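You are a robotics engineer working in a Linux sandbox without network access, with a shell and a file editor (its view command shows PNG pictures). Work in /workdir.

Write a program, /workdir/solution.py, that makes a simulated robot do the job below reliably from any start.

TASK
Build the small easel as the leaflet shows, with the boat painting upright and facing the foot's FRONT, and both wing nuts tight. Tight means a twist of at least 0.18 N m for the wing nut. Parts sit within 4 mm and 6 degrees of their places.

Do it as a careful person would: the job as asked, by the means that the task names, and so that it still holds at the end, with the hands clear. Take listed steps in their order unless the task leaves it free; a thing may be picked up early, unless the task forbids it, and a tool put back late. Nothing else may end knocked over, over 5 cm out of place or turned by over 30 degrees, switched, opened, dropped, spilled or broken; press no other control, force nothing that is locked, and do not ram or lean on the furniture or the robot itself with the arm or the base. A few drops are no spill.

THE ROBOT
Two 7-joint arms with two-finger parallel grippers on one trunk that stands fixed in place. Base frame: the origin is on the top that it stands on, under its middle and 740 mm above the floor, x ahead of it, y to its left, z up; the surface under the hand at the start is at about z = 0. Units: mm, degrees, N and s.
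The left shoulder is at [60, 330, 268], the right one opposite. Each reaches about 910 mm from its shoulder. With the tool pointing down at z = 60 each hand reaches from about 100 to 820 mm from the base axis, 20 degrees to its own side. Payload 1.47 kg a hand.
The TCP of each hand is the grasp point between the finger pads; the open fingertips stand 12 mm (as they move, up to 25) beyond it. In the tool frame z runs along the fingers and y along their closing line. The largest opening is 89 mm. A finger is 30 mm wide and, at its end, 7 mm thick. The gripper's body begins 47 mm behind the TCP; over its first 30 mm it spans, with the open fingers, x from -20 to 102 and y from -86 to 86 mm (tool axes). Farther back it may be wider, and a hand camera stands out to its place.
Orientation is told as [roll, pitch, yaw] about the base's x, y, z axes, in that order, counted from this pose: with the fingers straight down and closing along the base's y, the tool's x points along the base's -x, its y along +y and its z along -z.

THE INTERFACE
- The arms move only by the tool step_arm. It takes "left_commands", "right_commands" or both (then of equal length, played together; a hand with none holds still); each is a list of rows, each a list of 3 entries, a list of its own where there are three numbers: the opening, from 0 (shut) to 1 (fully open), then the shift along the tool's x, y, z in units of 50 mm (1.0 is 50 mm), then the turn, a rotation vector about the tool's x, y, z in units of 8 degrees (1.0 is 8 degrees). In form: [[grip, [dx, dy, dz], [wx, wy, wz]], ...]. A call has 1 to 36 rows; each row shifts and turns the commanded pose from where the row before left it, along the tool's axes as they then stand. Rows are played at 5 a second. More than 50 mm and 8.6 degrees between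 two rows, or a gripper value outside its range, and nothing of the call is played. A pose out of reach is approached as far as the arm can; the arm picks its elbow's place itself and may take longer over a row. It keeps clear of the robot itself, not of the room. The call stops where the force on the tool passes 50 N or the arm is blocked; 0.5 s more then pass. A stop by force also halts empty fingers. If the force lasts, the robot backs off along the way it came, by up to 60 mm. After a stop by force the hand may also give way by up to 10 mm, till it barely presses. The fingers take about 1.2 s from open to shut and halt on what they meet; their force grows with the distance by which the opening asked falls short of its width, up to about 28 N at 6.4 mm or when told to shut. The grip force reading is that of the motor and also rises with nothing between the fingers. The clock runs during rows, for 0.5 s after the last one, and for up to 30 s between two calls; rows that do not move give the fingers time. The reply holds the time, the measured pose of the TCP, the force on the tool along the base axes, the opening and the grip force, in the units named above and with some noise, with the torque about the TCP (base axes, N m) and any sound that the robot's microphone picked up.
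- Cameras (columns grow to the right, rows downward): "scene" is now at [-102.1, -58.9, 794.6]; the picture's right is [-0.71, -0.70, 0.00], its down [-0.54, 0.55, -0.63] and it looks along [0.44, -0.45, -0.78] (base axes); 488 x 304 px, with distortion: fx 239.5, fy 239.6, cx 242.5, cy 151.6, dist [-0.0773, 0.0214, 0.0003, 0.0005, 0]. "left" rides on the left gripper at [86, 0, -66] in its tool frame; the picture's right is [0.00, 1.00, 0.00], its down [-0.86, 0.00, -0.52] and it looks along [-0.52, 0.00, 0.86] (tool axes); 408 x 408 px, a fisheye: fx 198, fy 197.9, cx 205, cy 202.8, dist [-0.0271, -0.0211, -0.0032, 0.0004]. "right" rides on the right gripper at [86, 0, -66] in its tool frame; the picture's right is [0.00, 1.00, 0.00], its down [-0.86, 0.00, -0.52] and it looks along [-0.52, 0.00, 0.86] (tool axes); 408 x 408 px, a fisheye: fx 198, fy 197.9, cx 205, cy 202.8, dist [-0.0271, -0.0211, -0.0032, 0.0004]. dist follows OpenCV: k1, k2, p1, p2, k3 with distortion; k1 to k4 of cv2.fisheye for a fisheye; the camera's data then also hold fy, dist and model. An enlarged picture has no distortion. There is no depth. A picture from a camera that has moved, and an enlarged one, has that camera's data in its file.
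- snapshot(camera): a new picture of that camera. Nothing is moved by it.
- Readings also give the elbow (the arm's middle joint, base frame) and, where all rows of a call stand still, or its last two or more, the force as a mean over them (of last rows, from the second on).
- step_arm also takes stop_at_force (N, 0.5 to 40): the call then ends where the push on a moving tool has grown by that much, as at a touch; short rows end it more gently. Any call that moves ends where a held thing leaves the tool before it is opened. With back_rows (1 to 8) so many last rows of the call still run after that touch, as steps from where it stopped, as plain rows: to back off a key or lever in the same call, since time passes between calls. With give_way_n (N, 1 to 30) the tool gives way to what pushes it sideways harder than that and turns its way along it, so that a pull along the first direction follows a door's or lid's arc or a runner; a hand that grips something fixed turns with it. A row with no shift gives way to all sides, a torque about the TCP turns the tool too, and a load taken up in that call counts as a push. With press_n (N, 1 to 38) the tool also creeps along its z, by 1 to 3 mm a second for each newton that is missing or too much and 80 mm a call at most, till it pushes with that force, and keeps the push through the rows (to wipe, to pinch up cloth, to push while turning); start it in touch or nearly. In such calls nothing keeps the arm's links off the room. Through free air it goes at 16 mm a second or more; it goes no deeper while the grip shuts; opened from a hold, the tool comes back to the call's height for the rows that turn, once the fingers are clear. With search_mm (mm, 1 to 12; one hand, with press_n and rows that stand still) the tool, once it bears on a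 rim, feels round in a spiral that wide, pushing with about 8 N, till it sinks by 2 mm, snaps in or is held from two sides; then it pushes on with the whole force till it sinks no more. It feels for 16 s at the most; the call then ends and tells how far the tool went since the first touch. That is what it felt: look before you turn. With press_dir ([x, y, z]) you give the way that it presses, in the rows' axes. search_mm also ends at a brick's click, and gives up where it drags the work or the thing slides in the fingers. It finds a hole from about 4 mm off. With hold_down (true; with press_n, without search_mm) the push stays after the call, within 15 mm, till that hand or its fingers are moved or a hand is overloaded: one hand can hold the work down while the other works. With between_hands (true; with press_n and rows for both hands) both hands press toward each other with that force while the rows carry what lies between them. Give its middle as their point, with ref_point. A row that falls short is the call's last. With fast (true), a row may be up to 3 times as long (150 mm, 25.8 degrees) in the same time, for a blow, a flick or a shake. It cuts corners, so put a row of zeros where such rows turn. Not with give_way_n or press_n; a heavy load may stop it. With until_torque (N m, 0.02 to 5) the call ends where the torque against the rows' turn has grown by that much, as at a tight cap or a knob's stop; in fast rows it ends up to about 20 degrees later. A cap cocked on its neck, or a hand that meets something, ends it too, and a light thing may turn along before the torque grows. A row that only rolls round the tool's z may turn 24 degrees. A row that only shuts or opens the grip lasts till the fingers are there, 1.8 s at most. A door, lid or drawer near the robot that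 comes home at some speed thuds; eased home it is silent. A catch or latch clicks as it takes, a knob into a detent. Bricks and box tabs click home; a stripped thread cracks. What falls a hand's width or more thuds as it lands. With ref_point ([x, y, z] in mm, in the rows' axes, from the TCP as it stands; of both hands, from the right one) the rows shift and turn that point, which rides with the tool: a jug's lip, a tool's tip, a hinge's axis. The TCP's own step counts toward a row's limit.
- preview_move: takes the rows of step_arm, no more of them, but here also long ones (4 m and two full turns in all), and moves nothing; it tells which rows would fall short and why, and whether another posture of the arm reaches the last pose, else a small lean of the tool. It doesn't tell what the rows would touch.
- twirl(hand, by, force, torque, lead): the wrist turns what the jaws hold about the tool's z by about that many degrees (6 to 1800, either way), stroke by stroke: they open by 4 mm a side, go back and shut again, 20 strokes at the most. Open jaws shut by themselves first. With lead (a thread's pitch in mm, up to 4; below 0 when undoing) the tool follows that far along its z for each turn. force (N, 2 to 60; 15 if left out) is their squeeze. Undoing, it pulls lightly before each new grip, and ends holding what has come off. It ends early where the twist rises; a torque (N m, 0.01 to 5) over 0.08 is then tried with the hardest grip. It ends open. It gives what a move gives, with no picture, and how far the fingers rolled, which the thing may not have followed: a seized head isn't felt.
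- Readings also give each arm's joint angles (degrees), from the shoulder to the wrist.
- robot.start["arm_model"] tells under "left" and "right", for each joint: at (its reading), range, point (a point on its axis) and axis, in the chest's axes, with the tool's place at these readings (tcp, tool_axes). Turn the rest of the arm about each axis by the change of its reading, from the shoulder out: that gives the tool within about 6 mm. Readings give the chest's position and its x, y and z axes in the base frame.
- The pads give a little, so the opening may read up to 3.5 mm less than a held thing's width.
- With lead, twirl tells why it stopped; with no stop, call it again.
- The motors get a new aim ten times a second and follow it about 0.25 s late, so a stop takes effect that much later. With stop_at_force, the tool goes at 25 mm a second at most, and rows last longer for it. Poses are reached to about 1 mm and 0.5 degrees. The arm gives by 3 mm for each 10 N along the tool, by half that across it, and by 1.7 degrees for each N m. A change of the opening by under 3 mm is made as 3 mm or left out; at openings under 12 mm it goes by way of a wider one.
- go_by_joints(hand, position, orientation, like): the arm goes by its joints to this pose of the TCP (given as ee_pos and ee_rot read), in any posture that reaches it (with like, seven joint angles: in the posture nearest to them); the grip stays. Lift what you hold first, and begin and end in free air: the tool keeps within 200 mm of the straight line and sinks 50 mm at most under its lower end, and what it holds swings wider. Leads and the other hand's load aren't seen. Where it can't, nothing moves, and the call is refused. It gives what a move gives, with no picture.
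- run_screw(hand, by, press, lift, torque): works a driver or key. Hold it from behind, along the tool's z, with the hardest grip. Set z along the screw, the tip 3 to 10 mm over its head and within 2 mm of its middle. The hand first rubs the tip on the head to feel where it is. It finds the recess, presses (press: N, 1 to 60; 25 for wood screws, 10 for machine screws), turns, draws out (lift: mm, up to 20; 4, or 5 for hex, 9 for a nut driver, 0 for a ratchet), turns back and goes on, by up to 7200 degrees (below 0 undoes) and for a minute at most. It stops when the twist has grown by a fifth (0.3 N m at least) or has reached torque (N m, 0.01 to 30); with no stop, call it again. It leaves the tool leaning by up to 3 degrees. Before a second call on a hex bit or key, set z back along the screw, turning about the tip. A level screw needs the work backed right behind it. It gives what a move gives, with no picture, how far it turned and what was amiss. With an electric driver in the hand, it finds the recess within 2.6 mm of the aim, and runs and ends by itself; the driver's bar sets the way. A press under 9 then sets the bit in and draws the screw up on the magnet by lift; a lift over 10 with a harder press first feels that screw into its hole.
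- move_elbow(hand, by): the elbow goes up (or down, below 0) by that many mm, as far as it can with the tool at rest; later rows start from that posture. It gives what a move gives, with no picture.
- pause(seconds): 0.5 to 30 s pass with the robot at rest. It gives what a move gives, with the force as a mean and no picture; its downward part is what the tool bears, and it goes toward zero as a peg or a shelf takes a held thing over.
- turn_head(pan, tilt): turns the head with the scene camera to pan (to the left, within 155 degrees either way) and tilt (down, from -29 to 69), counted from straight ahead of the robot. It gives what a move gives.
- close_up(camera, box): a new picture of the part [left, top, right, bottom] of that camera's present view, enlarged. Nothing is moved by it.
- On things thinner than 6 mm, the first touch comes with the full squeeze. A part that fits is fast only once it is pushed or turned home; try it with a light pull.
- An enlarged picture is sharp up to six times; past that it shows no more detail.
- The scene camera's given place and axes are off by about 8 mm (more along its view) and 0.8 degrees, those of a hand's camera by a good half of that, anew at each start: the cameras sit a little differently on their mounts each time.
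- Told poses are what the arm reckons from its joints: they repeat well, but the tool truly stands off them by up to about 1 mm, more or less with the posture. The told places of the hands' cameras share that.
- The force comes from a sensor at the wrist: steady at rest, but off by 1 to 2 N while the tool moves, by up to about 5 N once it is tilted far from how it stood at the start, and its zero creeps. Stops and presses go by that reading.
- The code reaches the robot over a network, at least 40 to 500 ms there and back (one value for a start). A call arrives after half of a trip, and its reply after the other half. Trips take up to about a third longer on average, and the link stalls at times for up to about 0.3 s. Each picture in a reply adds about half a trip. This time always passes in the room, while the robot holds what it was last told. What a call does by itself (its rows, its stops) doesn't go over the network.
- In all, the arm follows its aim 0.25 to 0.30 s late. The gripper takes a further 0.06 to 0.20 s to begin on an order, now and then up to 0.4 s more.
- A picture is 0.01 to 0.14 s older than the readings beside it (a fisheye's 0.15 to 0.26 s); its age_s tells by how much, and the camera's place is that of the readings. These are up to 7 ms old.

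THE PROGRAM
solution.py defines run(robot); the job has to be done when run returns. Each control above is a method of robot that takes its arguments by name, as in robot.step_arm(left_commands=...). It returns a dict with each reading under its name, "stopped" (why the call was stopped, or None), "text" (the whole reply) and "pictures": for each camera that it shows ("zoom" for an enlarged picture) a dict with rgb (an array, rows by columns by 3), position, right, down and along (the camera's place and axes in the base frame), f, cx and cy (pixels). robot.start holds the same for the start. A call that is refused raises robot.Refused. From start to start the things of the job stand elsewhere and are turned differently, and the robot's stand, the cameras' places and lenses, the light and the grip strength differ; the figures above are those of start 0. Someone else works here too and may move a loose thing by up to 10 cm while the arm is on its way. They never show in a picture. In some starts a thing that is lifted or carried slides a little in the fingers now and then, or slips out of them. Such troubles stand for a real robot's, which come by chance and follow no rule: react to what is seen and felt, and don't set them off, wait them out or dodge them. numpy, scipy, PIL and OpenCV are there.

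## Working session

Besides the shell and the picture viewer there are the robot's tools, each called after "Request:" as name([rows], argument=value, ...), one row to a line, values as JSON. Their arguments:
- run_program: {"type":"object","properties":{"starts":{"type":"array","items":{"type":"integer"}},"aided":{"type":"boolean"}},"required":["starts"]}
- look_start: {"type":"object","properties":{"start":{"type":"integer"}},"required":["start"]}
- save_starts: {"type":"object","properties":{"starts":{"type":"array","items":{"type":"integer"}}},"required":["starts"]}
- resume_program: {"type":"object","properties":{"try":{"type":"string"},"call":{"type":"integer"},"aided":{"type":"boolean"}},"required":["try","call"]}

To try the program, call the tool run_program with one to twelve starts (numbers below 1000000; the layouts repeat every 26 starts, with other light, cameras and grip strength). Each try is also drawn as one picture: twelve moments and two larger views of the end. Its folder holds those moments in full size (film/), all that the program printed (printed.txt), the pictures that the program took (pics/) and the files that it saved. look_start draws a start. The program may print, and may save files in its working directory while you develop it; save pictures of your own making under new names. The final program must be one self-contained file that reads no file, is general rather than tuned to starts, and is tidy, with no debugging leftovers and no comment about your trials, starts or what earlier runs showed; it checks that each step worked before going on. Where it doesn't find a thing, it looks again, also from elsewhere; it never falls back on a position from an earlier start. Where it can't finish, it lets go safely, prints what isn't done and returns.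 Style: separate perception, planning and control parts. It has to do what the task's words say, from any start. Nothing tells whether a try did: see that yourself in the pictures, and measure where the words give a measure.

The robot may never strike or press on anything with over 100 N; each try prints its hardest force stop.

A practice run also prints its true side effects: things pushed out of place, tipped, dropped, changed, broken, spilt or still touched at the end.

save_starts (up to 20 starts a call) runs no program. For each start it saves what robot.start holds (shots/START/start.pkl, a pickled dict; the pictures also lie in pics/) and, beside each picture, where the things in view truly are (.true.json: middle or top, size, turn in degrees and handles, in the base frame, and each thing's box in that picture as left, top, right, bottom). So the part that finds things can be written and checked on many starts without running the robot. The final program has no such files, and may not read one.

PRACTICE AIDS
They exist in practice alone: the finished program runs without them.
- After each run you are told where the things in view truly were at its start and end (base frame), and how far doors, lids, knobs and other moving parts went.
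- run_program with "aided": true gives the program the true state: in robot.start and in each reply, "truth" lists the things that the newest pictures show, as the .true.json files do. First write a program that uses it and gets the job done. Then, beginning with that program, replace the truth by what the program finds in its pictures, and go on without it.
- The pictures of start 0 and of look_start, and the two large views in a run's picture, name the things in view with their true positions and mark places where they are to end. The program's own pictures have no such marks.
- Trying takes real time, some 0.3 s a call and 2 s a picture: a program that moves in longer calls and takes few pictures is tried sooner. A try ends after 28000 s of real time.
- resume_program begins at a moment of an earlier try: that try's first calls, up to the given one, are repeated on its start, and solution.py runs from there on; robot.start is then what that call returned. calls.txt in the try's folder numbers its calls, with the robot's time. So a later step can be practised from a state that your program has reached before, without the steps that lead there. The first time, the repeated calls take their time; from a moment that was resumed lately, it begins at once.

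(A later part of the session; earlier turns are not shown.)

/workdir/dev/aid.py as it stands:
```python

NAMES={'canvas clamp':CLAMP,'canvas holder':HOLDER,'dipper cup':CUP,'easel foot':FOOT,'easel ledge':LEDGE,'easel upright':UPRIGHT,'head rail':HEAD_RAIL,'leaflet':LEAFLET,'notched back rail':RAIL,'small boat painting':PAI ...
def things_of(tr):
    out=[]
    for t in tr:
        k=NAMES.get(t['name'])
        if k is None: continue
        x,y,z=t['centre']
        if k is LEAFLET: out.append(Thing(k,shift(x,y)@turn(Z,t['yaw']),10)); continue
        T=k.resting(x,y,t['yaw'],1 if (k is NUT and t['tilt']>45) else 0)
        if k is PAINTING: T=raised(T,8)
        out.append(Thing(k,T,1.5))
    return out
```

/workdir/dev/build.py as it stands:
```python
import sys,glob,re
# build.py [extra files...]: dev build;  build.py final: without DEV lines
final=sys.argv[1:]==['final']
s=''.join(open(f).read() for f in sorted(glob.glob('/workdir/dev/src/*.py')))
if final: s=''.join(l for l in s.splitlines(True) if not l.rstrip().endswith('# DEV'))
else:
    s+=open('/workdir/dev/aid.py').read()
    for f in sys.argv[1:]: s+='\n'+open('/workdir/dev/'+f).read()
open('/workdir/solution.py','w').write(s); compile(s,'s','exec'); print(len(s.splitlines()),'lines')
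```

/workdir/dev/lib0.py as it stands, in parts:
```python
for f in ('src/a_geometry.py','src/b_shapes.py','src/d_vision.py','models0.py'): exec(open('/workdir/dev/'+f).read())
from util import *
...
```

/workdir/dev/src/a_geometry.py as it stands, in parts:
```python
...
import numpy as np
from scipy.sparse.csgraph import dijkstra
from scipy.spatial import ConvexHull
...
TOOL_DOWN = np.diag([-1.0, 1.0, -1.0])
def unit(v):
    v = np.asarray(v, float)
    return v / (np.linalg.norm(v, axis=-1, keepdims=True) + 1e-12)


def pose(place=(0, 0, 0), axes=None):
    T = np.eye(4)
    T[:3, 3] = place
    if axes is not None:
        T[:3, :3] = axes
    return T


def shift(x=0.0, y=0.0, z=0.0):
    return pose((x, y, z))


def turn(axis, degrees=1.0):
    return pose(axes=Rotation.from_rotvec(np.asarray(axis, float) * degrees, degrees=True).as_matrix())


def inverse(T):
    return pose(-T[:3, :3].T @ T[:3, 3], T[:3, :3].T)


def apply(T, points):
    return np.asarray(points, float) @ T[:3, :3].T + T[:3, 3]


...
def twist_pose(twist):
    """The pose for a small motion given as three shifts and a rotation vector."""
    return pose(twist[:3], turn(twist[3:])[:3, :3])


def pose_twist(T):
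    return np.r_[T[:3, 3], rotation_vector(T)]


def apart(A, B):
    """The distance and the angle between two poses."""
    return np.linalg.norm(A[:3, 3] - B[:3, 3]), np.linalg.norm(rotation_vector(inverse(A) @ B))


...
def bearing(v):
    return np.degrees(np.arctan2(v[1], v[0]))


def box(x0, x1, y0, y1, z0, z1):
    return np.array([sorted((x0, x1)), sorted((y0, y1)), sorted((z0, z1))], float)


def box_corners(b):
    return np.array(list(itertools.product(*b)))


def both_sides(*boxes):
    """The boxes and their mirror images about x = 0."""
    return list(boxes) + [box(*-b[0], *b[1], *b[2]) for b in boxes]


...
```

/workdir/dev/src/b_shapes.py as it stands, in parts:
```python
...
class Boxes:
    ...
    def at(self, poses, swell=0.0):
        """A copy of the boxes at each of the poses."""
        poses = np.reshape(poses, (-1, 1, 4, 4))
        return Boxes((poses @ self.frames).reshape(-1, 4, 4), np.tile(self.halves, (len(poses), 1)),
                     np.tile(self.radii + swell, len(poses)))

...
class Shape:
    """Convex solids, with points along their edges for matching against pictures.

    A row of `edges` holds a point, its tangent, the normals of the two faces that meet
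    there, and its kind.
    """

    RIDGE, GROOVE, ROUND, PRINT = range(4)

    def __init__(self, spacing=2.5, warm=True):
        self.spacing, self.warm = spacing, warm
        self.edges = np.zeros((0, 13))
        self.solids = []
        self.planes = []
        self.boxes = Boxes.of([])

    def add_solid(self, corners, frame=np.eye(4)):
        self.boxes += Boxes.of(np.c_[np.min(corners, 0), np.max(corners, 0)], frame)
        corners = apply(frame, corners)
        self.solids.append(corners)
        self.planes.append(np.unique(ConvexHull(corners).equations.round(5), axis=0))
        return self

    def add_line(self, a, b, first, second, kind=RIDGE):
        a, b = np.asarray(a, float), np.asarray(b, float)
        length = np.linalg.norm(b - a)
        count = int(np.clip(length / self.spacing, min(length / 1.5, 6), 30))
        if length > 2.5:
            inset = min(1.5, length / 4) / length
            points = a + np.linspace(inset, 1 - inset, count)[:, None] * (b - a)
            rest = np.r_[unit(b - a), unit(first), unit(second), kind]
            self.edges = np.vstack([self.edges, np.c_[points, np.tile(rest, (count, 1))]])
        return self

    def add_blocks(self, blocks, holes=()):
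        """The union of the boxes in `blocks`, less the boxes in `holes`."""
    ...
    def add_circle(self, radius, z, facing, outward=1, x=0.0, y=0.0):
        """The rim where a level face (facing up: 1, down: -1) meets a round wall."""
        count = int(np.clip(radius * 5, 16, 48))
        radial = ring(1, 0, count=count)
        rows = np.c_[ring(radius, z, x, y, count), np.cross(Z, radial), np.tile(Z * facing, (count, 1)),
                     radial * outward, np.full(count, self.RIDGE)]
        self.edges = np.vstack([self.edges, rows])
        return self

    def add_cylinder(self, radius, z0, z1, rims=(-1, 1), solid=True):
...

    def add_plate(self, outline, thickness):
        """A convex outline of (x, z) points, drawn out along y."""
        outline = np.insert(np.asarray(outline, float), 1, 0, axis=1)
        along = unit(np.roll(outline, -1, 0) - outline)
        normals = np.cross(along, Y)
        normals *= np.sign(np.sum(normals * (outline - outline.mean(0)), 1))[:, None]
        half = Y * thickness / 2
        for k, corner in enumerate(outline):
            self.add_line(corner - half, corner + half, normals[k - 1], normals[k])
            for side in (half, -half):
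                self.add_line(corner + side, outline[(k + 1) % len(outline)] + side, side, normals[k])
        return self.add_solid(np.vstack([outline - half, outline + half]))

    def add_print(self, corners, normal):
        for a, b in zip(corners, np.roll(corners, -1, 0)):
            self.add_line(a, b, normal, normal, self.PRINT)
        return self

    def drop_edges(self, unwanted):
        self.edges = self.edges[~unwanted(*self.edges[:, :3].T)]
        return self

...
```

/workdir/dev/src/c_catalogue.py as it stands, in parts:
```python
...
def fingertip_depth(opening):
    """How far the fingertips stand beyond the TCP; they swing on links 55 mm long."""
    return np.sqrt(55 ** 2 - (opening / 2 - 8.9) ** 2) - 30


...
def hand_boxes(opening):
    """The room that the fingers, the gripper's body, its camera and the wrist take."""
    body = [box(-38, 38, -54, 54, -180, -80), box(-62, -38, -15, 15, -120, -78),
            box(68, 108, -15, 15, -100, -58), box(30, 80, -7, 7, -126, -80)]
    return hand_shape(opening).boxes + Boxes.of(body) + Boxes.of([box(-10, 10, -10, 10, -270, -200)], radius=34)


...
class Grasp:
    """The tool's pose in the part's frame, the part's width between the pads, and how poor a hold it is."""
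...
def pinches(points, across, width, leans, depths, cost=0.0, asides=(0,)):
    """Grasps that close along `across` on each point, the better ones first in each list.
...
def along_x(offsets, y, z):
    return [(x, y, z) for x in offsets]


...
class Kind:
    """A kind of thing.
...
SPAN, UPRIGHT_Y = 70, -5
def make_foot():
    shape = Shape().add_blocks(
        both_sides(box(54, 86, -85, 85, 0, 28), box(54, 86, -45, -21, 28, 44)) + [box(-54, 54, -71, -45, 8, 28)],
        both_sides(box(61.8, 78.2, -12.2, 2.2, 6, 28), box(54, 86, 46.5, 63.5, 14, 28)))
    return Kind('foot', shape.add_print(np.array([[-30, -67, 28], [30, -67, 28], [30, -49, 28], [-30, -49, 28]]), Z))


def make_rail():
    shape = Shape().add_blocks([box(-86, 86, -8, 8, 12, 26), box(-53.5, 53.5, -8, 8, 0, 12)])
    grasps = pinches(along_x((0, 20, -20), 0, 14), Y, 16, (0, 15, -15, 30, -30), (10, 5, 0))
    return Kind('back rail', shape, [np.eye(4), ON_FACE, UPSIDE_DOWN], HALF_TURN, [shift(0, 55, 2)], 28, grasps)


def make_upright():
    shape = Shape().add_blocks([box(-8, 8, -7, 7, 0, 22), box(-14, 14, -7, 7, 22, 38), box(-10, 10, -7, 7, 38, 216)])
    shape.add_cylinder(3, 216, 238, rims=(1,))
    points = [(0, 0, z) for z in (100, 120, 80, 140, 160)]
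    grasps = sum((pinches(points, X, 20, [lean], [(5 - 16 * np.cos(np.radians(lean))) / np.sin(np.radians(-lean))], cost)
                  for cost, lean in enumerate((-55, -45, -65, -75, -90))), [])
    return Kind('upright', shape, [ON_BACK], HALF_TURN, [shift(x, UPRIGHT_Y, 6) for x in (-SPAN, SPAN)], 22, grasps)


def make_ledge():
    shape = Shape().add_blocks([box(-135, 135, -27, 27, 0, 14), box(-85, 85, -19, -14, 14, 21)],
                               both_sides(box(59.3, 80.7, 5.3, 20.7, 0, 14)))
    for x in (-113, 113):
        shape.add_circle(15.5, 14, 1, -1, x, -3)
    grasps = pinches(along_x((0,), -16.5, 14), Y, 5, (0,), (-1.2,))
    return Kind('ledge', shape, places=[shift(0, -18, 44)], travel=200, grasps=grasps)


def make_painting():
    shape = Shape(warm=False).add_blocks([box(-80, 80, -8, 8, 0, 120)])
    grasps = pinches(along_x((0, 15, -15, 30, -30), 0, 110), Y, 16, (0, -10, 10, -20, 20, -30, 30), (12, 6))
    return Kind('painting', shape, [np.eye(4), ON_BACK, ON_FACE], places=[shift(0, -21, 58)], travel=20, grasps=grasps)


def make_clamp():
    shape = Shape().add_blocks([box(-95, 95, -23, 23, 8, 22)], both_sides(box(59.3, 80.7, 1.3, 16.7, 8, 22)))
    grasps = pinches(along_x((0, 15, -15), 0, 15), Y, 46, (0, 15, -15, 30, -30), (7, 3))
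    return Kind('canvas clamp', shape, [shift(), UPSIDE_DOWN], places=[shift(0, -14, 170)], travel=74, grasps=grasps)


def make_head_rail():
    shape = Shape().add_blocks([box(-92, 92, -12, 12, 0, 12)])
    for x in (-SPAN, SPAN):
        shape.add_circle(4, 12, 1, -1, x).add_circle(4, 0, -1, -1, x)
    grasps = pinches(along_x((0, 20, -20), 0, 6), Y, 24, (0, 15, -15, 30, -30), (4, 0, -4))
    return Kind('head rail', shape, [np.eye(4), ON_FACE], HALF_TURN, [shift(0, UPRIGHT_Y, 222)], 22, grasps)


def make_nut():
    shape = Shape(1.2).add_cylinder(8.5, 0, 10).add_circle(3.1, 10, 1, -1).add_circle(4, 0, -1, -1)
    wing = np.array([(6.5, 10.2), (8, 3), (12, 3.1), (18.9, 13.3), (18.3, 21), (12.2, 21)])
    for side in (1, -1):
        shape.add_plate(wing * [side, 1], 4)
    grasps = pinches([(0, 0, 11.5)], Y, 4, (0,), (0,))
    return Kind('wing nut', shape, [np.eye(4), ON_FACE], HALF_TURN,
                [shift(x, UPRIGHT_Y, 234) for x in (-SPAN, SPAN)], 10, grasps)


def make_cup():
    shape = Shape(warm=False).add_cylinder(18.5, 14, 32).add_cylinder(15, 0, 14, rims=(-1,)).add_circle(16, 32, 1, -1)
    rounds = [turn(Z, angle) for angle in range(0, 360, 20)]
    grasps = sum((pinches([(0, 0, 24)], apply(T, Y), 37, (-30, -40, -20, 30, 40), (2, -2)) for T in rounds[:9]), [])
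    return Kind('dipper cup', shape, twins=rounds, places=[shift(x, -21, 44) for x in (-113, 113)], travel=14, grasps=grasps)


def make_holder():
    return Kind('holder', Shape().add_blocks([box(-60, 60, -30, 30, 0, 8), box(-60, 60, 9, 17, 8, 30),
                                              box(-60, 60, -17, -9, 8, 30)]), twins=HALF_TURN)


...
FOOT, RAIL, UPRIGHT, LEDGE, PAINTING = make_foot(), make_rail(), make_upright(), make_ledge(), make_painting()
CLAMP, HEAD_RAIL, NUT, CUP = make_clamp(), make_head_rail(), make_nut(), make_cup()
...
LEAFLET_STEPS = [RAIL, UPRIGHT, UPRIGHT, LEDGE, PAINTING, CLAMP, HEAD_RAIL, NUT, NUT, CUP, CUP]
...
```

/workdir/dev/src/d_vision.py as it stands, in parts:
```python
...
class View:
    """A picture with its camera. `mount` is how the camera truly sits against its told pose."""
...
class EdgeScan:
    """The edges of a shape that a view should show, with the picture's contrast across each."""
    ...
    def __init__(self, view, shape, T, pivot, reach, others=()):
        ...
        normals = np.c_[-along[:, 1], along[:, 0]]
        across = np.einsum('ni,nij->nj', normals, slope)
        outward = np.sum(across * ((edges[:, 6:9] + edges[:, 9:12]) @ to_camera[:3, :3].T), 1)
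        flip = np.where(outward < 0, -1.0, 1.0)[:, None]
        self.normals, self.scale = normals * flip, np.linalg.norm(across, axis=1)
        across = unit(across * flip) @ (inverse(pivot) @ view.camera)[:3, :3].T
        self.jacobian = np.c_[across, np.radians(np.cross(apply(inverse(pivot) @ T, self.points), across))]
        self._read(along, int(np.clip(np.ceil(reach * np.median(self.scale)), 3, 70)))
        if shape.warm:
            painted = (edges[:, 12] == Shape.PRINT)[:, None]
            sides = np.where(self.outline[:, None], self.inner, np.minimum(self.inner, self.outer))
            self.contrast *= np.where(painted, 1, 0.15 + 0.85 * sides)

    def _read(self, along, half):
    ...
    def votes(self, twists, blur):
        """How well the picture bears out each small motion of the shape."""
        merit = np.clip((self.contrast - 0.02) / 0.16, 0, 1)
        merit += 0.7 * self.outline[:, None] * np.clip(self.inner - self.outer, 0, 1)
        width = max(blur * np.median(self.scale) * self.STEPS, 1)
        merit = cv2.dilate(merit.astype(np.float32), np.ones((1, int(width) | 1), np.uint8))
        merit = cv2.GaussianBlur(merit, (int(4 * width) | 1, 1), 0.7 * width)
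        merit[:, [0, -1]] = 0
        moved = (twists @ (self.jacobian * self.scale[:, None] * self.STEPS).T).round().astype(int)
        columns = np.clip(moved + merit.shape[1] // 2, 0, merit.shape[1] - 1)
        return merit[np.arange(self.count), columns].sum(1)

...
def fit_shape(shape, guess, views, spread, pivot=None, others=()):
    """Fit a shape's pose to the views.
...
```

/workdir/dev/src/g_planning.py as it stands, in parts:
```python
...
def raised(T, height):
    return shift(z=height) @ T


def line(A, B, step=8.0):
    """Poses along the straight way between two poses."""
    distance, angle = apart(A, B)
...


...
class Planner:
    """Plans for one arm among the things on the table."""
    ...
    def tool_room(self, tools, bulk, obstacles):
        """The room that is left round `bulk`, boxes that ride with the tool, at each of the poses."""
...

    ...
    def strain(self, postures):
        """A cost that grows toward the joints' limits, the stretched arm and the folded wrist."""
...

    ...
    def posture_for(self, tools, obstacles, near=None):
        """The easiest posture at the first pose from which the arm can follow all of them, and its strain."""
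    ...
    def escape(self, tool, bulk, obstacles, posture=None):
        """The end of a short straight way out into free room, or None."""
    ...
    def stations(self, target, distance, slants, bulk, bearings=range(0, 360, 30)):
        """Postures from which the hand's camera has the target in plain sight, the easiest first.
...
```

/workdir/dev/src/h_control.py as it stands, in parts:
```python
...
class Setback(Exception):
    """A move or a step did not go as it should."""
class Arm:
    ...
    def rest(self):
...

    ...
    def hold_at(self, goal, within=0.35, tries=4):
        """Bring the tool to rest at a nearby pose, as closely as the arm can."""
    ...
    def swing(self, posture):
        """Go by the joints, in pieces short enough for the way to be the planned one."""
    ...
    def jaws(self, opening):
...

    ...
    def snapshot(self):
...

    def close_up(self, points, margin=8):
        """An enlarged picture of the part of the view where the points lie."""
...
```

View /workdir/dev/m.png

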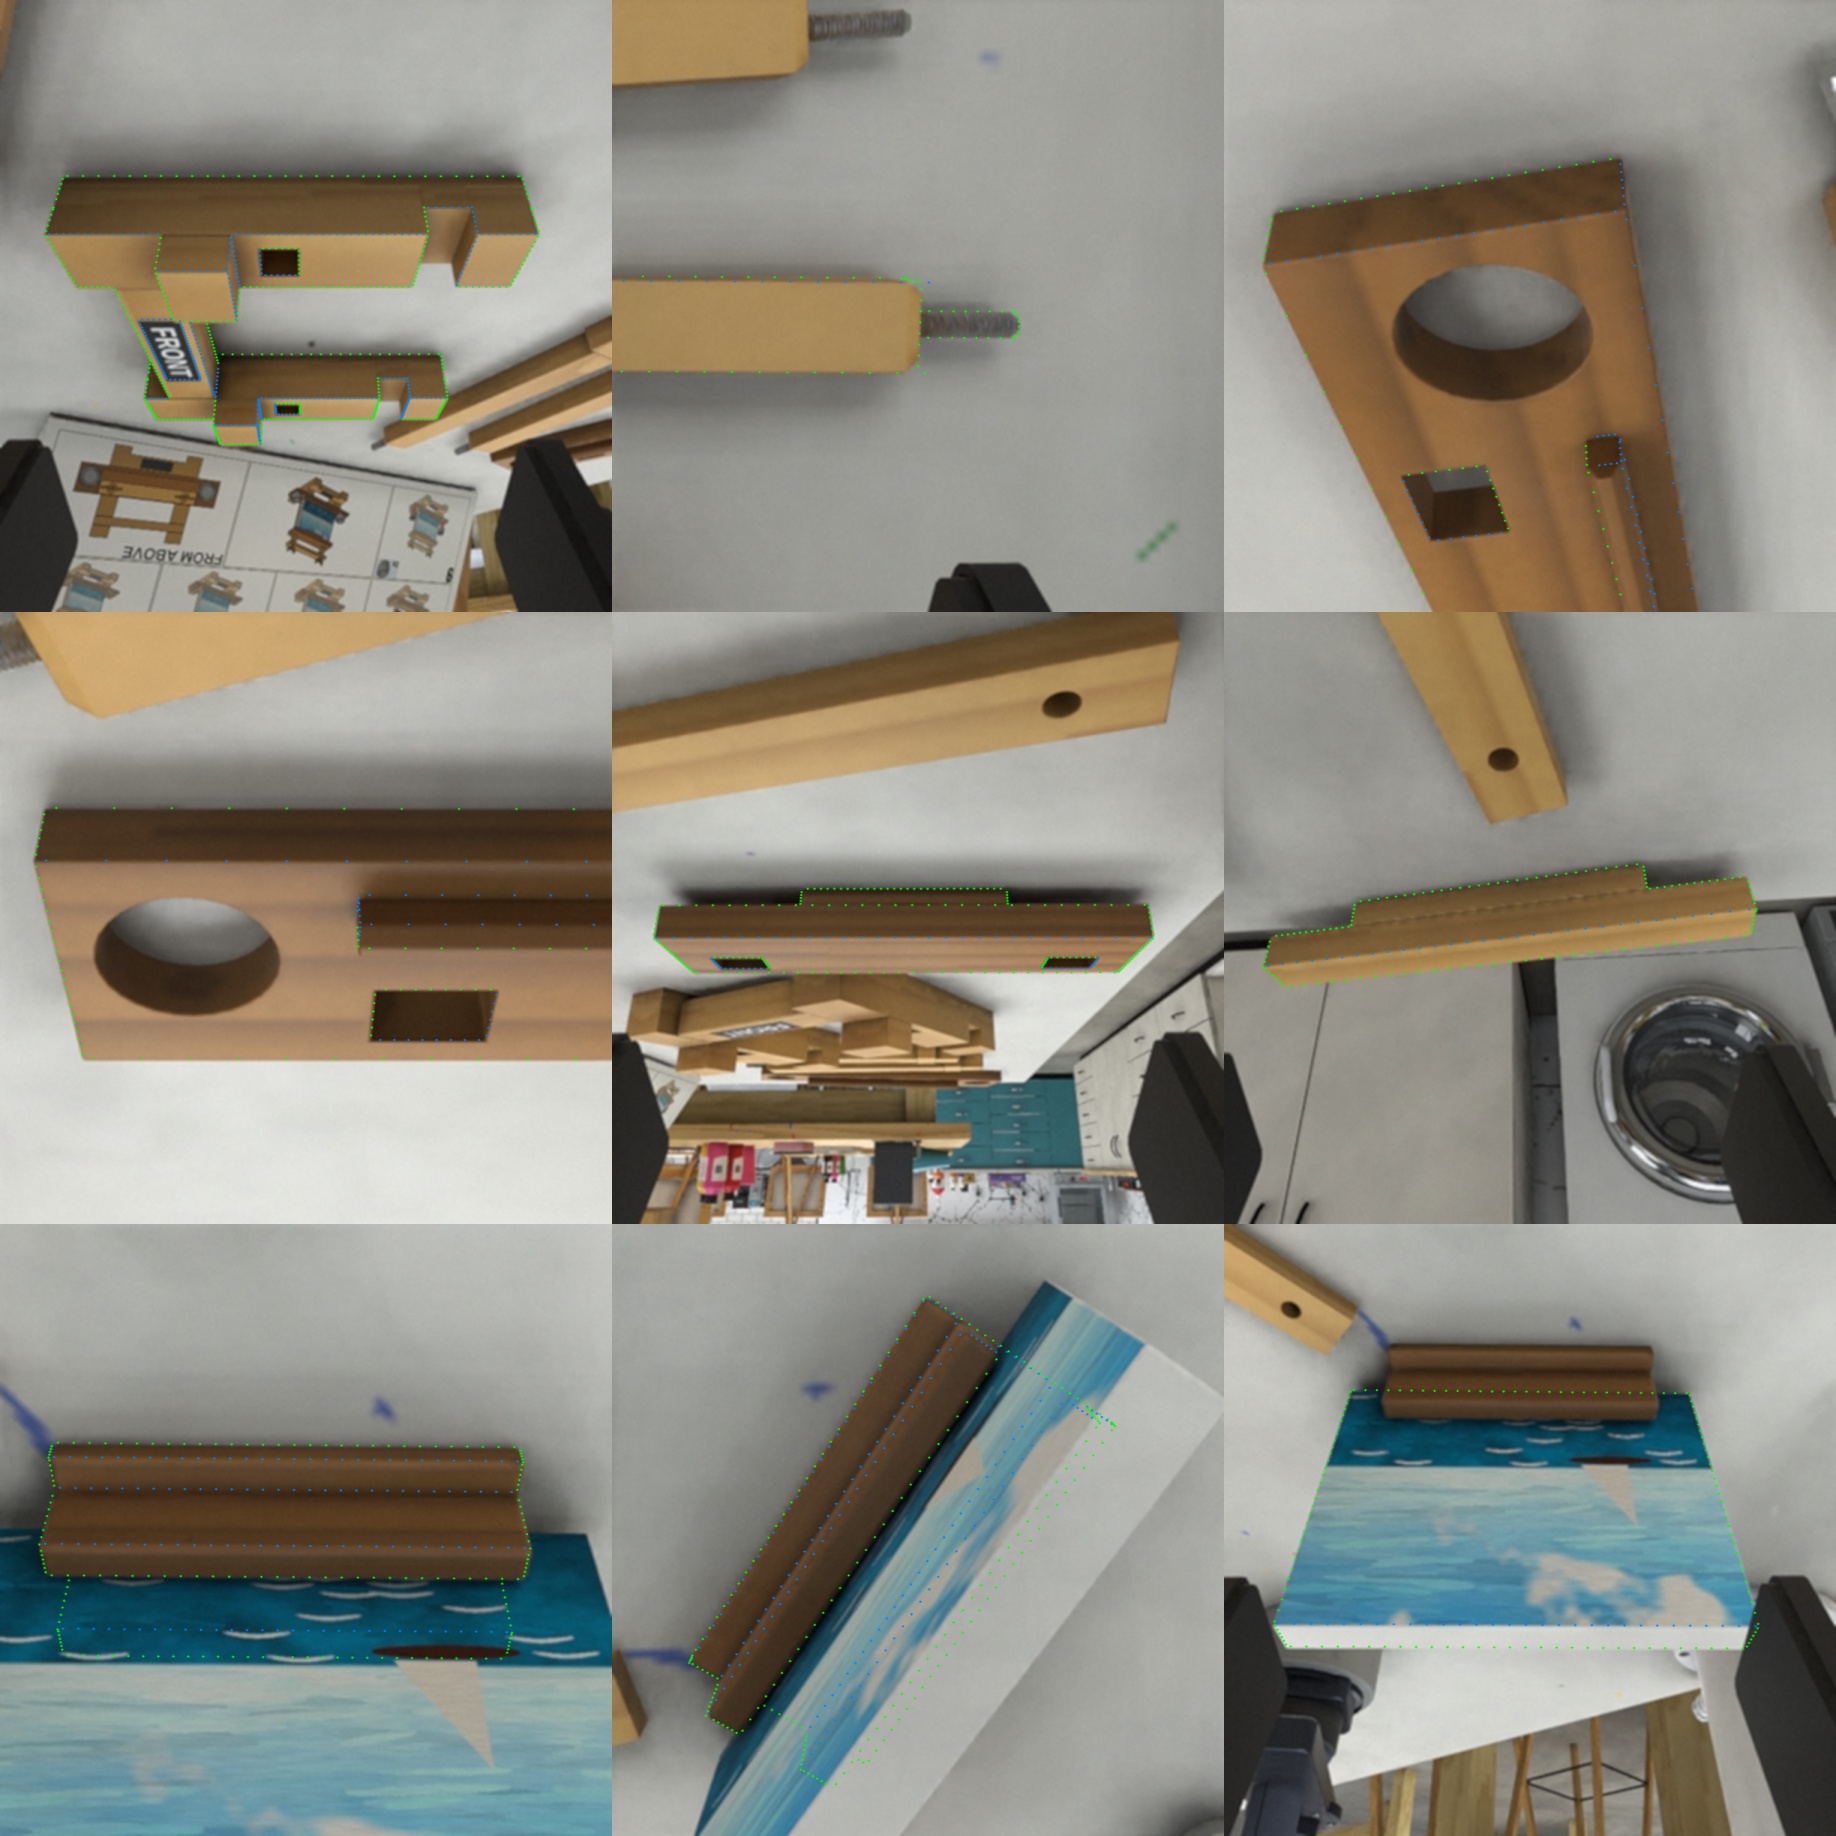

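```bash
cd /workdir/dev/src; python - <<'E'
import re
s=open('b_shapes.py').read()
s=s.replace('''    A row of `edges` holds a point, its tangent, the normals of the two faces that meet
    there, and its kind.''','''    A row of `edges` holds a point, its tangent, the normals of the two faces that meet
    there, its kind, and whether it is of a warm colour, as `warm` stood when it was added.''')
s=s.replace('np.zeros((0, 13))','np.zeros((0, 14))').replace('unit(second), kind]','unit(second), kind, self.warm and kind != self.PRINT]')
s=s.replace('''radial * outward, np.full(count, self.RIDGE)]''','''radial * outward, np.tile([self.RIDGE, self.warm], (count, 1))]''')
a=s.index('    def add_plate'); b=s.index('    def add_print')
s=s[:a]+'''    def add_hull(self, corners):
        hull = ConvexHull(corners)
        normals = hull.equations[:, :3]
        for face, neighbours in enumerate(hull.neighbors):
            for k, other in enumerate(neighbours):
                if other > face and normals[face] @ normals[other] < 0.99:
                    self.add_line(*hull.points[np.delete(hull.simplices[face], k)], normals[face], normals[other])
        return self.add_solid(corners)

'''+s[b:]
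s=s.replace('min(length / 1.5, 6), 30)','min(length / 1.5, 6), 45)')
open('b_shapes.py','w').write(s)

s=open('d_vision.py').read()
s=s.replace('''        if shape.warm:
            painted = (edges[:, 12] == Shape.PRINT)[:, None]
            sides = np.where(self.outline[:, None], self.inner, np.minimum(self.inner, self.outer))
            self.contrast *= np.where(painted, 1, 0.15 + 0.85 * sides)
''','''        self.warm = edges[:, 13] > 0
        sides = np.where(self.outline[:, None], self.inner, np.minimum(self.inner, self.outer))
        self.contrast *= np.where(self.warm[:, None], 0.15 + 0.85 * sides, 1)
''')
s=s.replace("merit += 0.7 * self.outline[:, None] *","merit += 0.7 * (self.outline & self.warm)[:, None] *")
open('d_vision.py','w').write(s)

s=open('c_catalogue.py').read()
s=s.replace('box(-62, -38, -15, 15, -120, -78)','box(-62, -38, -18, 18, -120, -78)')
s=s.replace('box(-54, 54, -71, -45, 8, 28)','box(-54, 54, -70.5, -45, 7, 28)').replace('box(54, 86, 46.5, 63.5, 14, 28)','box(54, 86, 46.5, 63.5, 15.5, 28)').replace('shift(0, 55, 2)','shift(0, 55, 3.5)')
s=s.replace('''    shape = Shape().add_blocks([box(-8, 8, -7, 7, 0, 22), box(-14, 14, -7, 7, 22, 38), box(-10, 10, -7, 7, 38, 216)])
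    shape.add_cylinder(3, 216, 238, rims=(1,))
''','''    shape = Shape().add_blocks([box(-8, 8, -7, 7, 0, 22), box(-14, 14, -7, 7, 22, 38)])
    shape.add_hull(np.vstack([box_corners(box(-10, 10, -7, 7, 38, 210.5)), box_corners(box(-7, 7, -4, 4, 211, 214))]))
    shape.drop_edges(lambda x, y, z: (z == 38) & (np.abs(x) < 10))
    shape.warm = False
    shape.add_cylinder(3, 214, 237.5, rims=(1,))
''')
a=s.index('def make_ledge'); b=s.index('def make_painting')
s=s[:a]+'''def make_ledge():
    shape = Shape().add_blocks([box(-135, 135, -27, 27, 0, 12)], both_sides(box(59.3, 80.7, 5.3, 20.7, 0, 12)))
    shape.add_hull(np.vstack([box_corners(box(-85, 85, -19.5, -13.5, 12, 18)), box_corners(box(-85, 85, -17, -16, 19, 21))]))
    for x in (-113, 113):
        shape.add_circle(15.5, 12, 1, -1, x, -3)
    grasps = pinches([(0, -16.5, 12.6)], Y, 6, (0,), (0,))
    return Kind('ledge', shape, places=[shift(0, -18, 44)], travel=200, grasps=grasps)


'''+s[b:]
s=s.replace('shift(0, -21, 58)','shift(0, -21.5, 56)').replace('places=[shift(0, -14, 170)], travel=74','places=[shift(0, -14, 168)], travel=76')
s=s.replace('[box(-95, 95, -23, 23, 8, 22)], both','[box(-95, 95, -23, 23, 8, 22), box(-40, 40, -21, -17, 0, 8)],\n                               both')
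s=s.replace('shift(0, UPRIGHT_Y, 222)], 22','shift(0, UPRIGHT_Y, 220)], 24').replace('[shift(x, UPRIGHT_Y, 234) for x in (-SPAN, SPAN)], 10','[shift(x, UPRIGHT_Y, 232) for x in (-SPAN, SPAN)], 12')
s=s.replace("shape.add_plate(wing * [side, 1], 4)","shape.add_hull([(side * x, y, z) for x, z in wing for y in (-2, 2)])").replace("wing = np.array([(6.5, 10.2), (8, 3), (12, 3.1), (18.9, 13.3), (18.3, 21), (12.2, 21)])","wing = [(6.5, 10.2), (8, 3), (12, 3.1), (18.9, 13.3), (18.3, 21), (12.2, 21)]")
s=s.replace('places=[shift(x, -21, 44) for x in (-113, 113)]','places=[shift(x, -21, 42) for x in (-113, 113)]')
s=s.replace('''box(-60, 60, -30, 30, 0, 8), box(-60, 60, 9, 17, 8, 30),
                                              box(-60, 60, -17, -9, 8, 30)]''','''box(-60, 60, -30, 30, 0, 7), box(-60, 60, 9.5, 20, 7, 29),
                                              box(-60, 60, -20, -9.5, 7, 29)]''')
open('c_catalogue.py','w').write(s)
E
cat >> d_vision.py <<'E'


def calibrate(shape, guess, groups):
    """How the hand's camera sits on its mount, from groups of views of one thing; and the thing's pose."""
    pivot = pose(apply(guess, shape.middle))
    arm_error = np.diag([0.3] * 3 + [0.1] * 3) ** 2
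    state = np.zeros(12)

    def unpack(values):
        return twist_pose(values[:6]), pivot @ twist_pose(values[6:]) @ inverse(pivot) @ guess

    def misses(values):
        mount, T = unpack(values)
        parts = [values[:6] / [4, 4, 4, 0.6, 0.6, 0.6], [(T[2, 3] / 0.7)], T[2, :2] / 0.003]
        for view, fit, weight in fits:
            seen = view.camera @ inverse(view.told @ mount) @ T
            parts.append(weight @ pose_twist(inverse(pivot) @ seen @ inverse(fit.pose) @ pivot))
        return np.concatenate(parts)

    for spread in ([7, 7, 5, 0.6, 0.6, 2], [2, 2, 2, 0.5, 0.5, 0.5], [0.9, 0.9, 0.9, 0.3, 0.3, 0.3]):
        mount, T = unpack(state)
        fits = []
        for views in groups:
            for view in views:
                view.mount = mount
            fit = fit_shape(shape, T, views, spread, pivot)
            if fit.support > 0.55:
                doubt = np.linalg.inv(fit.information + 1e-3 * np.eye(6)) * 4 + arm_error
                fits.append((views[0], fit, np.linalg.cholesky(np.linalg.inv(doubt)).T))
        state = least_squares(misses, state, loss='soft_l1').x
    print('calib', len(fits), state.round(2), np.abs(misses(state)[9:]).reshape(-1, 6).max(1).round(1), [round(f.support, 2) for _, f, _ in fits])  # DEV
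    return unpack(state) if len(fits) >= 3 else None
E
sed -i 's/^from scipy.sparse/from scipy.optimize import least_squares\nfrom scipy.sparse/' a_geometry.py
cat > i_worker.py <<'E'


# ======================================================================================
# Control, part 2: getting about, looking, taking and putting down
# ======================================================================================

class Worker:
    """The working arm, with what it knows of the things on the table."""

    def __init__(self, robot):
        self.arm = Arm(robot, 'right')
        self.things = []
        self.planner = Planner(self.arm.chain, self.things)
        self.held = None
        self.hold = None

    def of_kind(self, kind):
        return [thing for thing in self.things if thing.kind is kind]

    def others(self, thing):
        """The (shape, pose) pairs that may hide the thing."""
        return [(other.kind.shape, other.pose) for other in self.things if other is not thing and other is not self.held]

    @property
    def bulk(self):
        hand = hand_boxes(round(self.arm.opening))
        return hand + self.held.kind.shape.boxes.at(inverse(self.hold.tool)) if self.held else hand

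    # ---- getting about

    def travel(self, posture):
        arm = self.arm
        way = self.planner.way(arm.posture, posture, self.bulk, self.planner.obstacles([self.held]))
        if way is None:
            raise Setback('there is no free way for the arm')
        departure, postures, arrival = way
        self.glide(departure)
        for posture in postures:
            arm.swing(posture)
            self.check_hold()
        self.glide(arrival)

    def glide(self, goal, **options):
        distance, angle = apart(self.arm.tool, goal)
        stopped = self.arm.glide(goal, **options) if distance > 1.5 or angle > 1 else None
        self.check_hold()
        if stopped:
            raise Setback(f'the hand was stopped: {stopped}')

    def visit(self, target, distance, slants, **choice):
        """Go where the camera sees the target; tells whether there is such a place."""
        postures = self.planner.stations(target, distance, slants, self.bulk, **choice)
        if not len(postures):
            return False
        effort = self.planner.strain(postures) + np.abs(postures - self.arm.posture).max(1) / 40
        self.travel(postures[effort.argmin()])
        return True

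    # ---- looking

    def pictures(self, *spots, wide=True):
        """A wide picture, and a close-up of each set of points."""
        views = [self.arm.snapshot()] * wide if wide else []
        views += [self.arm.close_up(points) for points in spots]
        for view in views if self.held else ():
            view.blockers.append((self.held.kind.shape, self.arm.tool @ inverse(self.hold.tool)))
        return views

    def calibrate(self):
        foot, = self.of_kind(FOOT)
        groups = []
        for slant, distance, count in ((31, 230, 4), (0, 230, 1), (52, 260, 2)):
            for sector in np.arange(count) * 360 / count:
                if self.visit(foot.middle, distance, [slant], bearings=sector + np.linspace(0, 200 / count, 5)):
                    groups.append(self.pictures(apply(foot.pose, FOOT.shape.corners), wide=False))
        found = calibrate(FOOT.shape, foot.pose, groups)
        if found is None:
            raise Setback('the camera could not be checked against the foot')
        self.arm.mount, foot.pose = found
        foot.doubt = 0.5

    def sight(self, thing, around):
        """Measure a loose thing from where the hand is; tells whether it is where it was thought to be."""
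        near = thing.kind.shape.edges[:, :3]
        near = apply(thing.pose, near)
        near = near[np.linalg.norm(near - around, axis=1) < 100]
        views = self.pictures(near)
        far = 2 + 1.5 * thing.doubt
        size = np.linalg.norm(np.ptp(thing.kind.shape.corners, axis=0))
        fit = fit_shape(thing.kind.shape, thing.pose, views, [far, far, 0.5, 0.15, 0.15, 100 * far / size], others=self.others(thing))
        note('sight', thing, fit, views)  # DEV
        if fit.support < 0.5:
            return False
        thing.pose, thing.doubt = fit.pose, 1.0
        return True

    def measure_hold(self, views=None):
        """Measure how the held thing sits between the fingers."""
        shape, tool = self.held.kind.shape, self.arm.tool
        if views is None:
            points = apply(inverse(self.hold.tool), shape.edges[:, :3])
            views = self.pictures(apply(tool, points[points[:, 0] > min(10, points[:, 0].max() - 30)]))
        bare = [View(view.picture, view.mount, view.blockers[:1]) for view in views]
        pivot = tool @ shift(z=fingertip_depth(self.hold.width) - 6)
        fit = fit_shape(shape, tool @ inverse(self.hold.tool), bare, [1.5, 0.4, 1.2, 0.4, 1.2, 0.3], pivot)
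        self.held.pose = tool @ inverse(self.hold.tool)  # DEV
        note('hold', self.held, fit, bare, pivot)  # DEV
        if fit.support < 0.45:
            raise Setback(f'the {self.held.kind.name} does not sit in the fingers as it should')
        self.hold = Grasp(inverse(fit.pose) @ tool, self.hold.width, self.hold.cost)

    # ---- taking and putting down

    def check_hold(self):
        if self.held:
            self.held.pose = self.arm.tool @ inverse(self.hold.tool)
            if not -4 < self.arm.opening - self.hold.width < 2.5:
                raise Setback(f'the {self.held.kind.name} is not between the fingers')

    def take(self, thing, transfer):
        arm, grasp = self.arm, transfer.grasp
        self.travel(transfer.hover)
        arm.jaws(transfer.opening + 10)
        if not self.sight(thing, (thing.pose @ grasp.tool)[:3, 3]):
            raise Setback(f'the {thing.kind.name} is not where it was')
        arm.jaws(transfer.opening)
        tool = level(thing.pose, thing.kind) @ grasp.tool
        self.glide(raised(tool, 30))
        arm.hold_at(raised(tool, 30), 0.6)
        if arm.glide(tool, stop_at_force=6):
            note('touch', arm.tool[2, 3] - tool[2, 3], arm.force)  # DEV
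            if arm.tool[2, 3] > tool[2, 3] + 2.5:
                raise Setback(f'the fingers met something over the {thing.kind.name}')
        arm.jaws(0)
        arm.rest()
        grip = inverse(thing.pose) @ arm.tool
        centred = grip @ shift(y=(inverse(grip) @ grasp.tool)[1, 3])
        self.held, self.hold = thing, Grasp(pose(centred[:3, 3], grasp.tool[:3, :3]), grasp.width, grasp.cost)
        note('closed', arm.opening, arm.force, pose_twist(inverse(grasp.tool) @ grip))  # DEV
        self.check_hold()
        self.glide(raised(arm.tool, 45), step=12)
        self.measure_hold()

    def release(self):
        """Open the fingers and draw the hand back."""
        arm = self.arm
        self.held.pose = arm.tool @ inverse(self.hold.tool)
        arm.jaws(self.hold.width + 8)
        self.held = self.hold = None
        clear = self.planner.escape(arm.tool, self.bulk, self.planner.obstacles(), arm.posture)
        if clear is None:
            raise Setback('there is no free way back for the hand')
        self.glide(clear)


def level(T, kind):
    """The nearest pose in which a thing of this kind lies flat, with its middle kept."""
    rests = [rest @ twin for rest in kind.rests for twin in kind.twins]
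    up = max((rest[2, :3] for rest in rests), key=lambda axis: axis @ T[2, :3])
    middle = pose(apply(T, kind.shape.middle))
    return middle @ turn(np.degrees(np.cross(T[:3, :3] @ up, Z))) @ inverse(middle) @ T
E
cat > j_job.py <<'E'


# ======================================================================================
# The job: the leaflet's steps
# ======================================================================================

class Builder(Worker):
    """Puts the easel together, part by part."""

    @property
    def foot(self):
        return self.of_kind(FOOT)[0]

    def built(self, kind):
        return [thing for thing in self.of_kind(kind) if thing.place is not None]

    def free_places(self, kind):
        return [place for place in kind.places if not any(thing.place is place for thing in self.things)]

    def choose(self, kind):
        targets = [self.foot.pose @ place @ twin for place in self.free_places(kind) for twin in kind.twins]
        options = [(self.planner.transfer(thing, targets, kind.travel, kind.grasps), thing)
                   for thing in self.of_kind(kind) if thing.place is None]
        transfer, thing = min((option for option in options if option[0]), key=lambda option: option[0].cost)
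        return thing, transfer

    def sockets(self, kind, place):
        """The built things that a part goes onto, each with the point of it that the part meets first."""
        if kind in (RAIL, UPRIGHT):
            points = along_x((-SPAN, SPAN), 55, 28) if kind is RAIL else [place[:3, 3] + 22 * Z]
            return [(self.foot, np.array(points))]
        if kind in (PAINTING, CUP):
            ledge, = self.built(LEDGE)
            points = along_x((-SPAN, SPAN), -3, 12) if kind is PAINTING else [(place[0, 3], -3, 12)]
            return [(ledge, np.array(points))]
        return [(upright, np.array([(0, 0, 222)])) for upright in self.built(UPRIGHT)
                if kind is not NUT or upright.place[0, 3] == place[0, 3]]

    def aim(self, place, target):
        """Look at the sockets from both sides, the part in hand, and tell the pose that the part is to take."""
        arm, kind = self.arm, self.held.kind
        sockets = self.sockets(kind, place)
        entry = raised(target @ self.hold.tool, kind.travel + 22)
        obstacles = self.planner.obstacles([self.held])
        views = []
        for side in (1, -1):
            for offset in ASIDE[kind]:
                aside = raised(entry, 10) @ shift(y=side * offset)
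                way = line(arm.tool, aside)
                if (self.planner.tool_room(way, self.bulk, obstacles).min() > 3
                        and self.planner.posture_for(way, obstacles, arm.posture)[0] is not None):
                    self.glide(aside)
                    spots = [apply(host.pose, point) + box_corners(box(-20, 20, -20, 20, -20, 14))
                             for host, points in sockets for point in points]
                    views += self.pictures(*spots, wide=False)
                    break
        self.glide(entry)
        for host, points in sockets:
            pivot = pose(apply(host.pose, points).mean(0))
            shape = SOCKET_SHAPES.get(host.kind, host.kind.shape)
            fit = fit_shape(shape, host.pose, views, [2.5, 2.5, 1, 0.3, 0.3, 0.8], pivot, self.others(host))
            note('socket', host, fit, views, pivot, shape)  # DEV
            if fit.support < 0.4:
                raise Setback(f'the {host.kind.name} is not where it was')
            host.pose = fit.pose
        seen = np.vstack([apply(host.pose, points) for host, points in sockets])
        meant = np.vstack([apply(np.eye(4) if host.place is None else host.place, points) for host, points in sockets])
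        if len(seen) == 2:
            yaw = bearing(seen[1] - seen[0]) - bearing(meant[1] - meant[0])
        else:
            yaw = bearing((sockets[0][0] if kind is not NUT else self.foot).pose[:3, 0])
        frame = pose(seen.mean(0)) @ turn(Z, yaw) @ pose(-meant.mean(0))
        return min((frame @ place @ twin for twin in kind.twins), key=lambda T: apart(T, target)[1])

    def build_in(self, kind):
        arm = self.arm
        thing, transfer = self.choose(kind)
        place = min(self.free_places(kind), key=lambda P: apart(self.foot.pose @ P, transfer.target)[0])
        note('plan', kind.name, transfer.grasp.cost, transfer.cost, transfer.opening)  # DEV
        self.take(thing, transfer)
        self.travel(transfer.entry)
        target = self.aim(place, transfer.target)
        self.measure_hold()
        self.lower(target, kind)
        thing.place, thing.doubt = place, 0.5
        self.release()

    def lower(self, target, kind):
        arm = self.arm
        seat = target @ self.hold.tool
        arm.hold_at(raised(seat, kind.travel + 5))
        note('over', pose_twist(inverse(target) @ arm.tool @ inverse(self.hold.tool)), arm.force)  # DEV
        while True:
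            left = arm.tool[2, 3] - seat[2, 3]
            stopped = arm.glide(raised(seat, max(left - 40, -3)), step=5, stop_at_force=8)
            arm.rest()
            note('down', pose_twist(inverse(target) @ arm.tool @ inverse(self.hold.tool)), arm.force, arm.torque, stopped)  # DEV
            if stopped or left < 37:
                break
        self.pictures(apply(arm.tool @ inverse(self.hold.tool), kind.shape.corners))  # DEV


ASIDE = {RAIL: (60, 40, 25), UPRIGHT: (40, 25), LEDGE: (85, 60, 40), PAINTING: (40, 25), CLAMP: (85, 60, 40),
         HEAD_RAIL: (75, 55, 35), NUT: (40, 25), CUP: (40, 25, 15)}
SOCKET_SHAPES = {UPRIGHT: make_upright().shape.drop_edges(lambda x, y, z: z < 160)}
E
cd ..; cat >> aid.py <<'E'
np.set_printoptions(precision=2,suppress=True,linewidth=170)
_n=[0]
def draw(view,items,k=1.5,others=()):
    im=cv2.resize(view.rgb,None,fx=k,fy=k,interpolation=cv2.INTER_CUBIC)
    for sh,T in items:
        sc=EdgeScan(view,sh,T,T,2,others)
        if sc.count:
            for p,o in zip(sc.pixels,sc.outline): cv2.circle(im,tuple(np.round((p*k+(k-1)/2)*8).astype(int)),7,(0,255,0) if o else (0,128,255),-1,cv2.LINE_AA,3)
    return im
def note(tag,*a):
    if len(a)>1 and isinstance(a[1],Fit):
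        th,fit,views=a[:3]; P=a[3] if len(a)>3 else pose(th.middle); sh=a[4] if len(a)>4 else th.kind.shape
        _n[0]+=1
        print(f'{tag}#{_n[0]}',th.kind.name,'sup %.2f n %d'%(fit.support,fit.points),pose_twist(inverse(P)@fit.pose@inverse(th.pose)@P),flush=True)
        ims=[draw(v,[(sh,fit.pose)]) for v in views[:4]]
        if ims: cv2.imwrite(f'n{_n[0]:03d}_{tag}.jpg',np.hstack(ims)[:,:,::-1])
    else: print(tag,*[round(float(x),2) if isinstance(x,(float,np.floating)) else x for x in a],flush=True)
def aided_setup(robot):
    """both arms up, left parked, things from the truth"""
    b=Builder(robot); L=Arm(robot,'left'); tr={}
    def add(r):
        for t in r.get('truth',[]): tr[(t['name'],round(t['centre'][0]/10),round(t['centre'][1]/10))]=t
    add(robot.start)
    L.glide(raised(L.tool,50)); L.swing(L.chain.postures(pose((280,480,380),TOOL_DOWN)@turn(Z,180))[0][0,0])
    b.arm.readings=L.readings; b.arm.glide(raised(b.arm.tool,50))
    b.arm.swing(b.arm.chain.postures(pose((400,-250,380),TOOL_DOWN)@turn(Z,180))[0][0,0])
    add(robot.snapshot(camera='right')); add(robot.snapshot(camera='scene')); add(robot.snapshot(camera='left'))
    b.things+=things_of(tr.values()); print(len(b.things),'things')
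    return b
E
cat > x2.py <<'E'
def run(robot):
    b=aided_setup(robot); b.calibrate()
    for kind in LEAFLET_STEPS[:3]: b.build_in(kind)
E
python build.py x2.py
```

```text
1434 lines
```

Request:
run_program(starts=[7], aided=true)

```text
start 7: the program ran to its end; ended at 201 s after 177 calls; force stops 0; side effects: none; picture: runs/013_start7/film.png
truly, at the start (base frame, mm): easel foot middle [551.0, -260.0, 22.0], turned 136.0 degrees; notched back rail middle [394.0, -6.0, 13.0], turned -127.0 degrees; easel upright middle [698.0, -296.0, 7.0], turned 136.0 degrees; dipper cup middle [499.0, 0.0, 16.0], turned -67.0 degrees; easel upright middle [720.0, -377.0, 7.0], turned 148.0 degrees; dipper cup middle [471.0, -362.0, 16.0], turned -11.0 degrees; easel ledge middle [732.0, -517.0, 11.0], turned -125.0 degrees; small boat painting middle [296.0, -157.0, 68.0], turned 163.0 degrees; canvas clamp middle [666.0, -135.0, 11.0], turned -48.0 degrees; head rail middle [482.0, -157.0, 6.0], turned -133.0 degrees; wing nut middle [396.0, 84.0, 11.0], turned -171.0 degrees; wing nut middle [320.0, 44.0, 9.0], turned -86.0 degrees; leaflet middle [370.0, -564.0, 133.0], turned 129.0 degrees; canvas holder middle [296.0, -157.0, 15.0], turned 163.0 degrees
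truly, at the end (base frame, mm): easel foot middle [551.0, -260.0, 22.0], turned 136.0 degrees; notched back rail middle [513.0, -299.0, 17.0], turned 136.0 degrees; easel upright middle [720.0, -203.0, 33.0], turned -51.0 degrees; dipper cup middle [499.0, 0.0, 16.0], turned -67.0 degrees; easel upright middle [434.0, -286.0, 31.0], turned 140.0 degrees; dipper cup middle [471.0, -362.0, 16.0], turned -11.0 degrees; easel ledge middle [732.0, -517.0, 11.0], turned -125.0 degrees; small boat painting middle [296.0, -157.0, 68.0], turned 163.0 degrees; canvas clamp middle [674.0, -130.0, 12.0], turned -46.0 degrees; head rail middle [482.0, -157.0, 6.0], turned -133.0 degrees; wing nut middle [396.0, 84.0, 11.0], turned -171.0 degrees; wing nut middle [320.0, 44.0, 9.0], turned -86.0 degrees; canvas holder middle [296.0, -157.0, 15.0], turned 163.0 degrees
14 things
calib 7 [ 3.56  1.75  5.79 -0.07  0.35 -0.    0.13  0.3  -0.45  0.1   0.09  0.19] [0.7 0.5 0.7 1.  1.3 1.1 1.3] [0.96, 0.94, 0.97, 0.99, 0.98, 0.96, 0.96]
plan back rail 0.0 0.19 38
sight#1 back rail sup 1.00 n 204 [-0.26  0.61 -0.35  0.04 -0.03 -0.32]
closed 16.1 [-0.2 -0.1  0. ] [-0.12  0.18  0.64 -0.1  -0.25  0.28]
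hold#2 back rail sup 0.99 n 139 [ 0.17  0.01  0.17  0.01 -0.32 -0.01]
socket#3 foot sup 0.99 n 456 [-0.11  0.35  0.09  0.22 -0.07  0.07]
hold#4 back rail sup 0.95 n 133 [-0.69 -0.26  0.65 -0.08  0.33 -0.1 ]
over [-0.53  0.09 33.19 -0.02 -0.08  0.14] [-0.1 -0.2 -0.6]
down [-0.2  -0.3  -0.41 -0.32  0.52 -0.36] [-0.5 -0.4  4. ] [-0.03  0.    0.01] None
plan upright 0 1.52 42
sight#5 upright sup 0.95 n 327 [-0.99  0.89  0.4  -0.05  0.05 -0.25]
closed 19.9 [0.1 0.1 0. ] [ 0.12 -0.43 -0.59 -0.14 -0.13 -0.37]
hold#6 upright sup 0.96 n 207 [ 0.62 -0.34  0.88 -0.25 -0.85  0.22]
socket#7 foot sup 0.87 n 553 [-0.44 -0.18 -0.48 -0.15  0.05 -0.18]
hold#8 upright sup 0.97 n 211 [-0.42  0.32  1.18 -0.13 -0.4   0.07]
over [-0.7   0.5  27.26  0.35  0.16  0.45] [-0.4 -0.1 -0.4]
down [-0.02  0.37 20.81  0.25 -0.14  0.15] [-0.1  0.3  0.5] [-0.02 -0.03 -0.08] stopped in row 4 (right hand): the force on the tool changed by as much as was asked; the commanded pose now lies on the row's line, as far along as the tool got
plan upright 1 2.07 42
sight#9 upright sup 0.97 n 270 [-0.6   0.73  0.02 -0.01  0.01 -0.01]
closed 19.9 [0.  0.  0.3] [ 0.3  -0.36 -0.11  0.04  0.02  0.06]
hold#10 upright sup 0.96 n 205 [ 0.57 -0.26  1.33  0.12 -1.1  -0.06]
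socket#11 foot sup 0.95 n 393 [ 0.83 -0.61 -0.32 -0.31  0.13 -0.  ]
hold#12 upright sup 0.93 n 199 [ 0.33 -0.34  0.45 -0.01 -0.71  0.02]
over [ 0.05 -0.23 27.14  0.2  -0.32 -0.24] [-0.3  0.  -0.4]
down [-0.55 -0.17 20.64  0.2   0.19  0.04] [-0.5  0.4  0.5] [-0.07 -0.01  0.05] stopped in row 4 (right hand): the force on the tool changed by as much as was asked; the commanded pose now lies on the row's line, as far along as the tool got
```

```bash
cd /workdir; ls runs/013_start7; cat runs/013_start7/calls.txt | tail -32 | cut -c1-150; cd runs/013_start7; python -c "
import cv2,glob,numpy as np
ims=[cv2.imread(glob.glob(f'**/n{i:03d}*',recursive=True)[0]) for i in (5,8,7,11,3)]
top=np.hstack([ims[0],ims[1]]); mid=np.hstack([ims[2],ims[3]]); 
cv2.imwrite('/workdir/dev/m.png',cv2.resize(np.vstack([top,mid,ims[4]]),None,fx=.8,fy=.8,interpolation=cv2.INTER_AREA))"
```

```text
calls.txt
film
film.png
n001_sight.jpg
n002_hold.jpg
n003_socket.jpg
n004_hold.jpg
n005_sight.jpg
n006_hold.jpg
n007_socket.jpg
n008_hold.jpg
n009_sight.jpg
n010_hold.jpg
n011_socket.jpg
n012_hold.jpg
pics
printed.txt
solution.py
146 169.5 s step_arm
147 170.6 s pause
148 170.7 s snapshot
149 170.9 s close_up
150 172.9 s go_by_joints
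151 174.4 s go_by_joints
152 176.1 s go_by_joints
153 177.0 s step_arm
154 178.3 s step_arm
155 179.4 s pause
156 179.6 s close_up
157 181.3 s step_arm
158 182.4 s pause
159 182.6 s close_up
160 184.0 s step_arm
161 185.3 s pause
162 185.4 s snapshot
163 185.6 s close_up
164 186.7 s step_arm
165 187.8 s pause
166 188.7 s step_arm
167 189.8 s pause
168 190.7 s step_arm
169 191.9 s pause
170 192.7 s step_arm
171 193.9 s pause
172 195.3 s step_arm
173 196.5 s pause
174 196.6 s snapshot
175 196.8 s close_up
176 198.2 s step_arm
177 200.4 s step_arm
```

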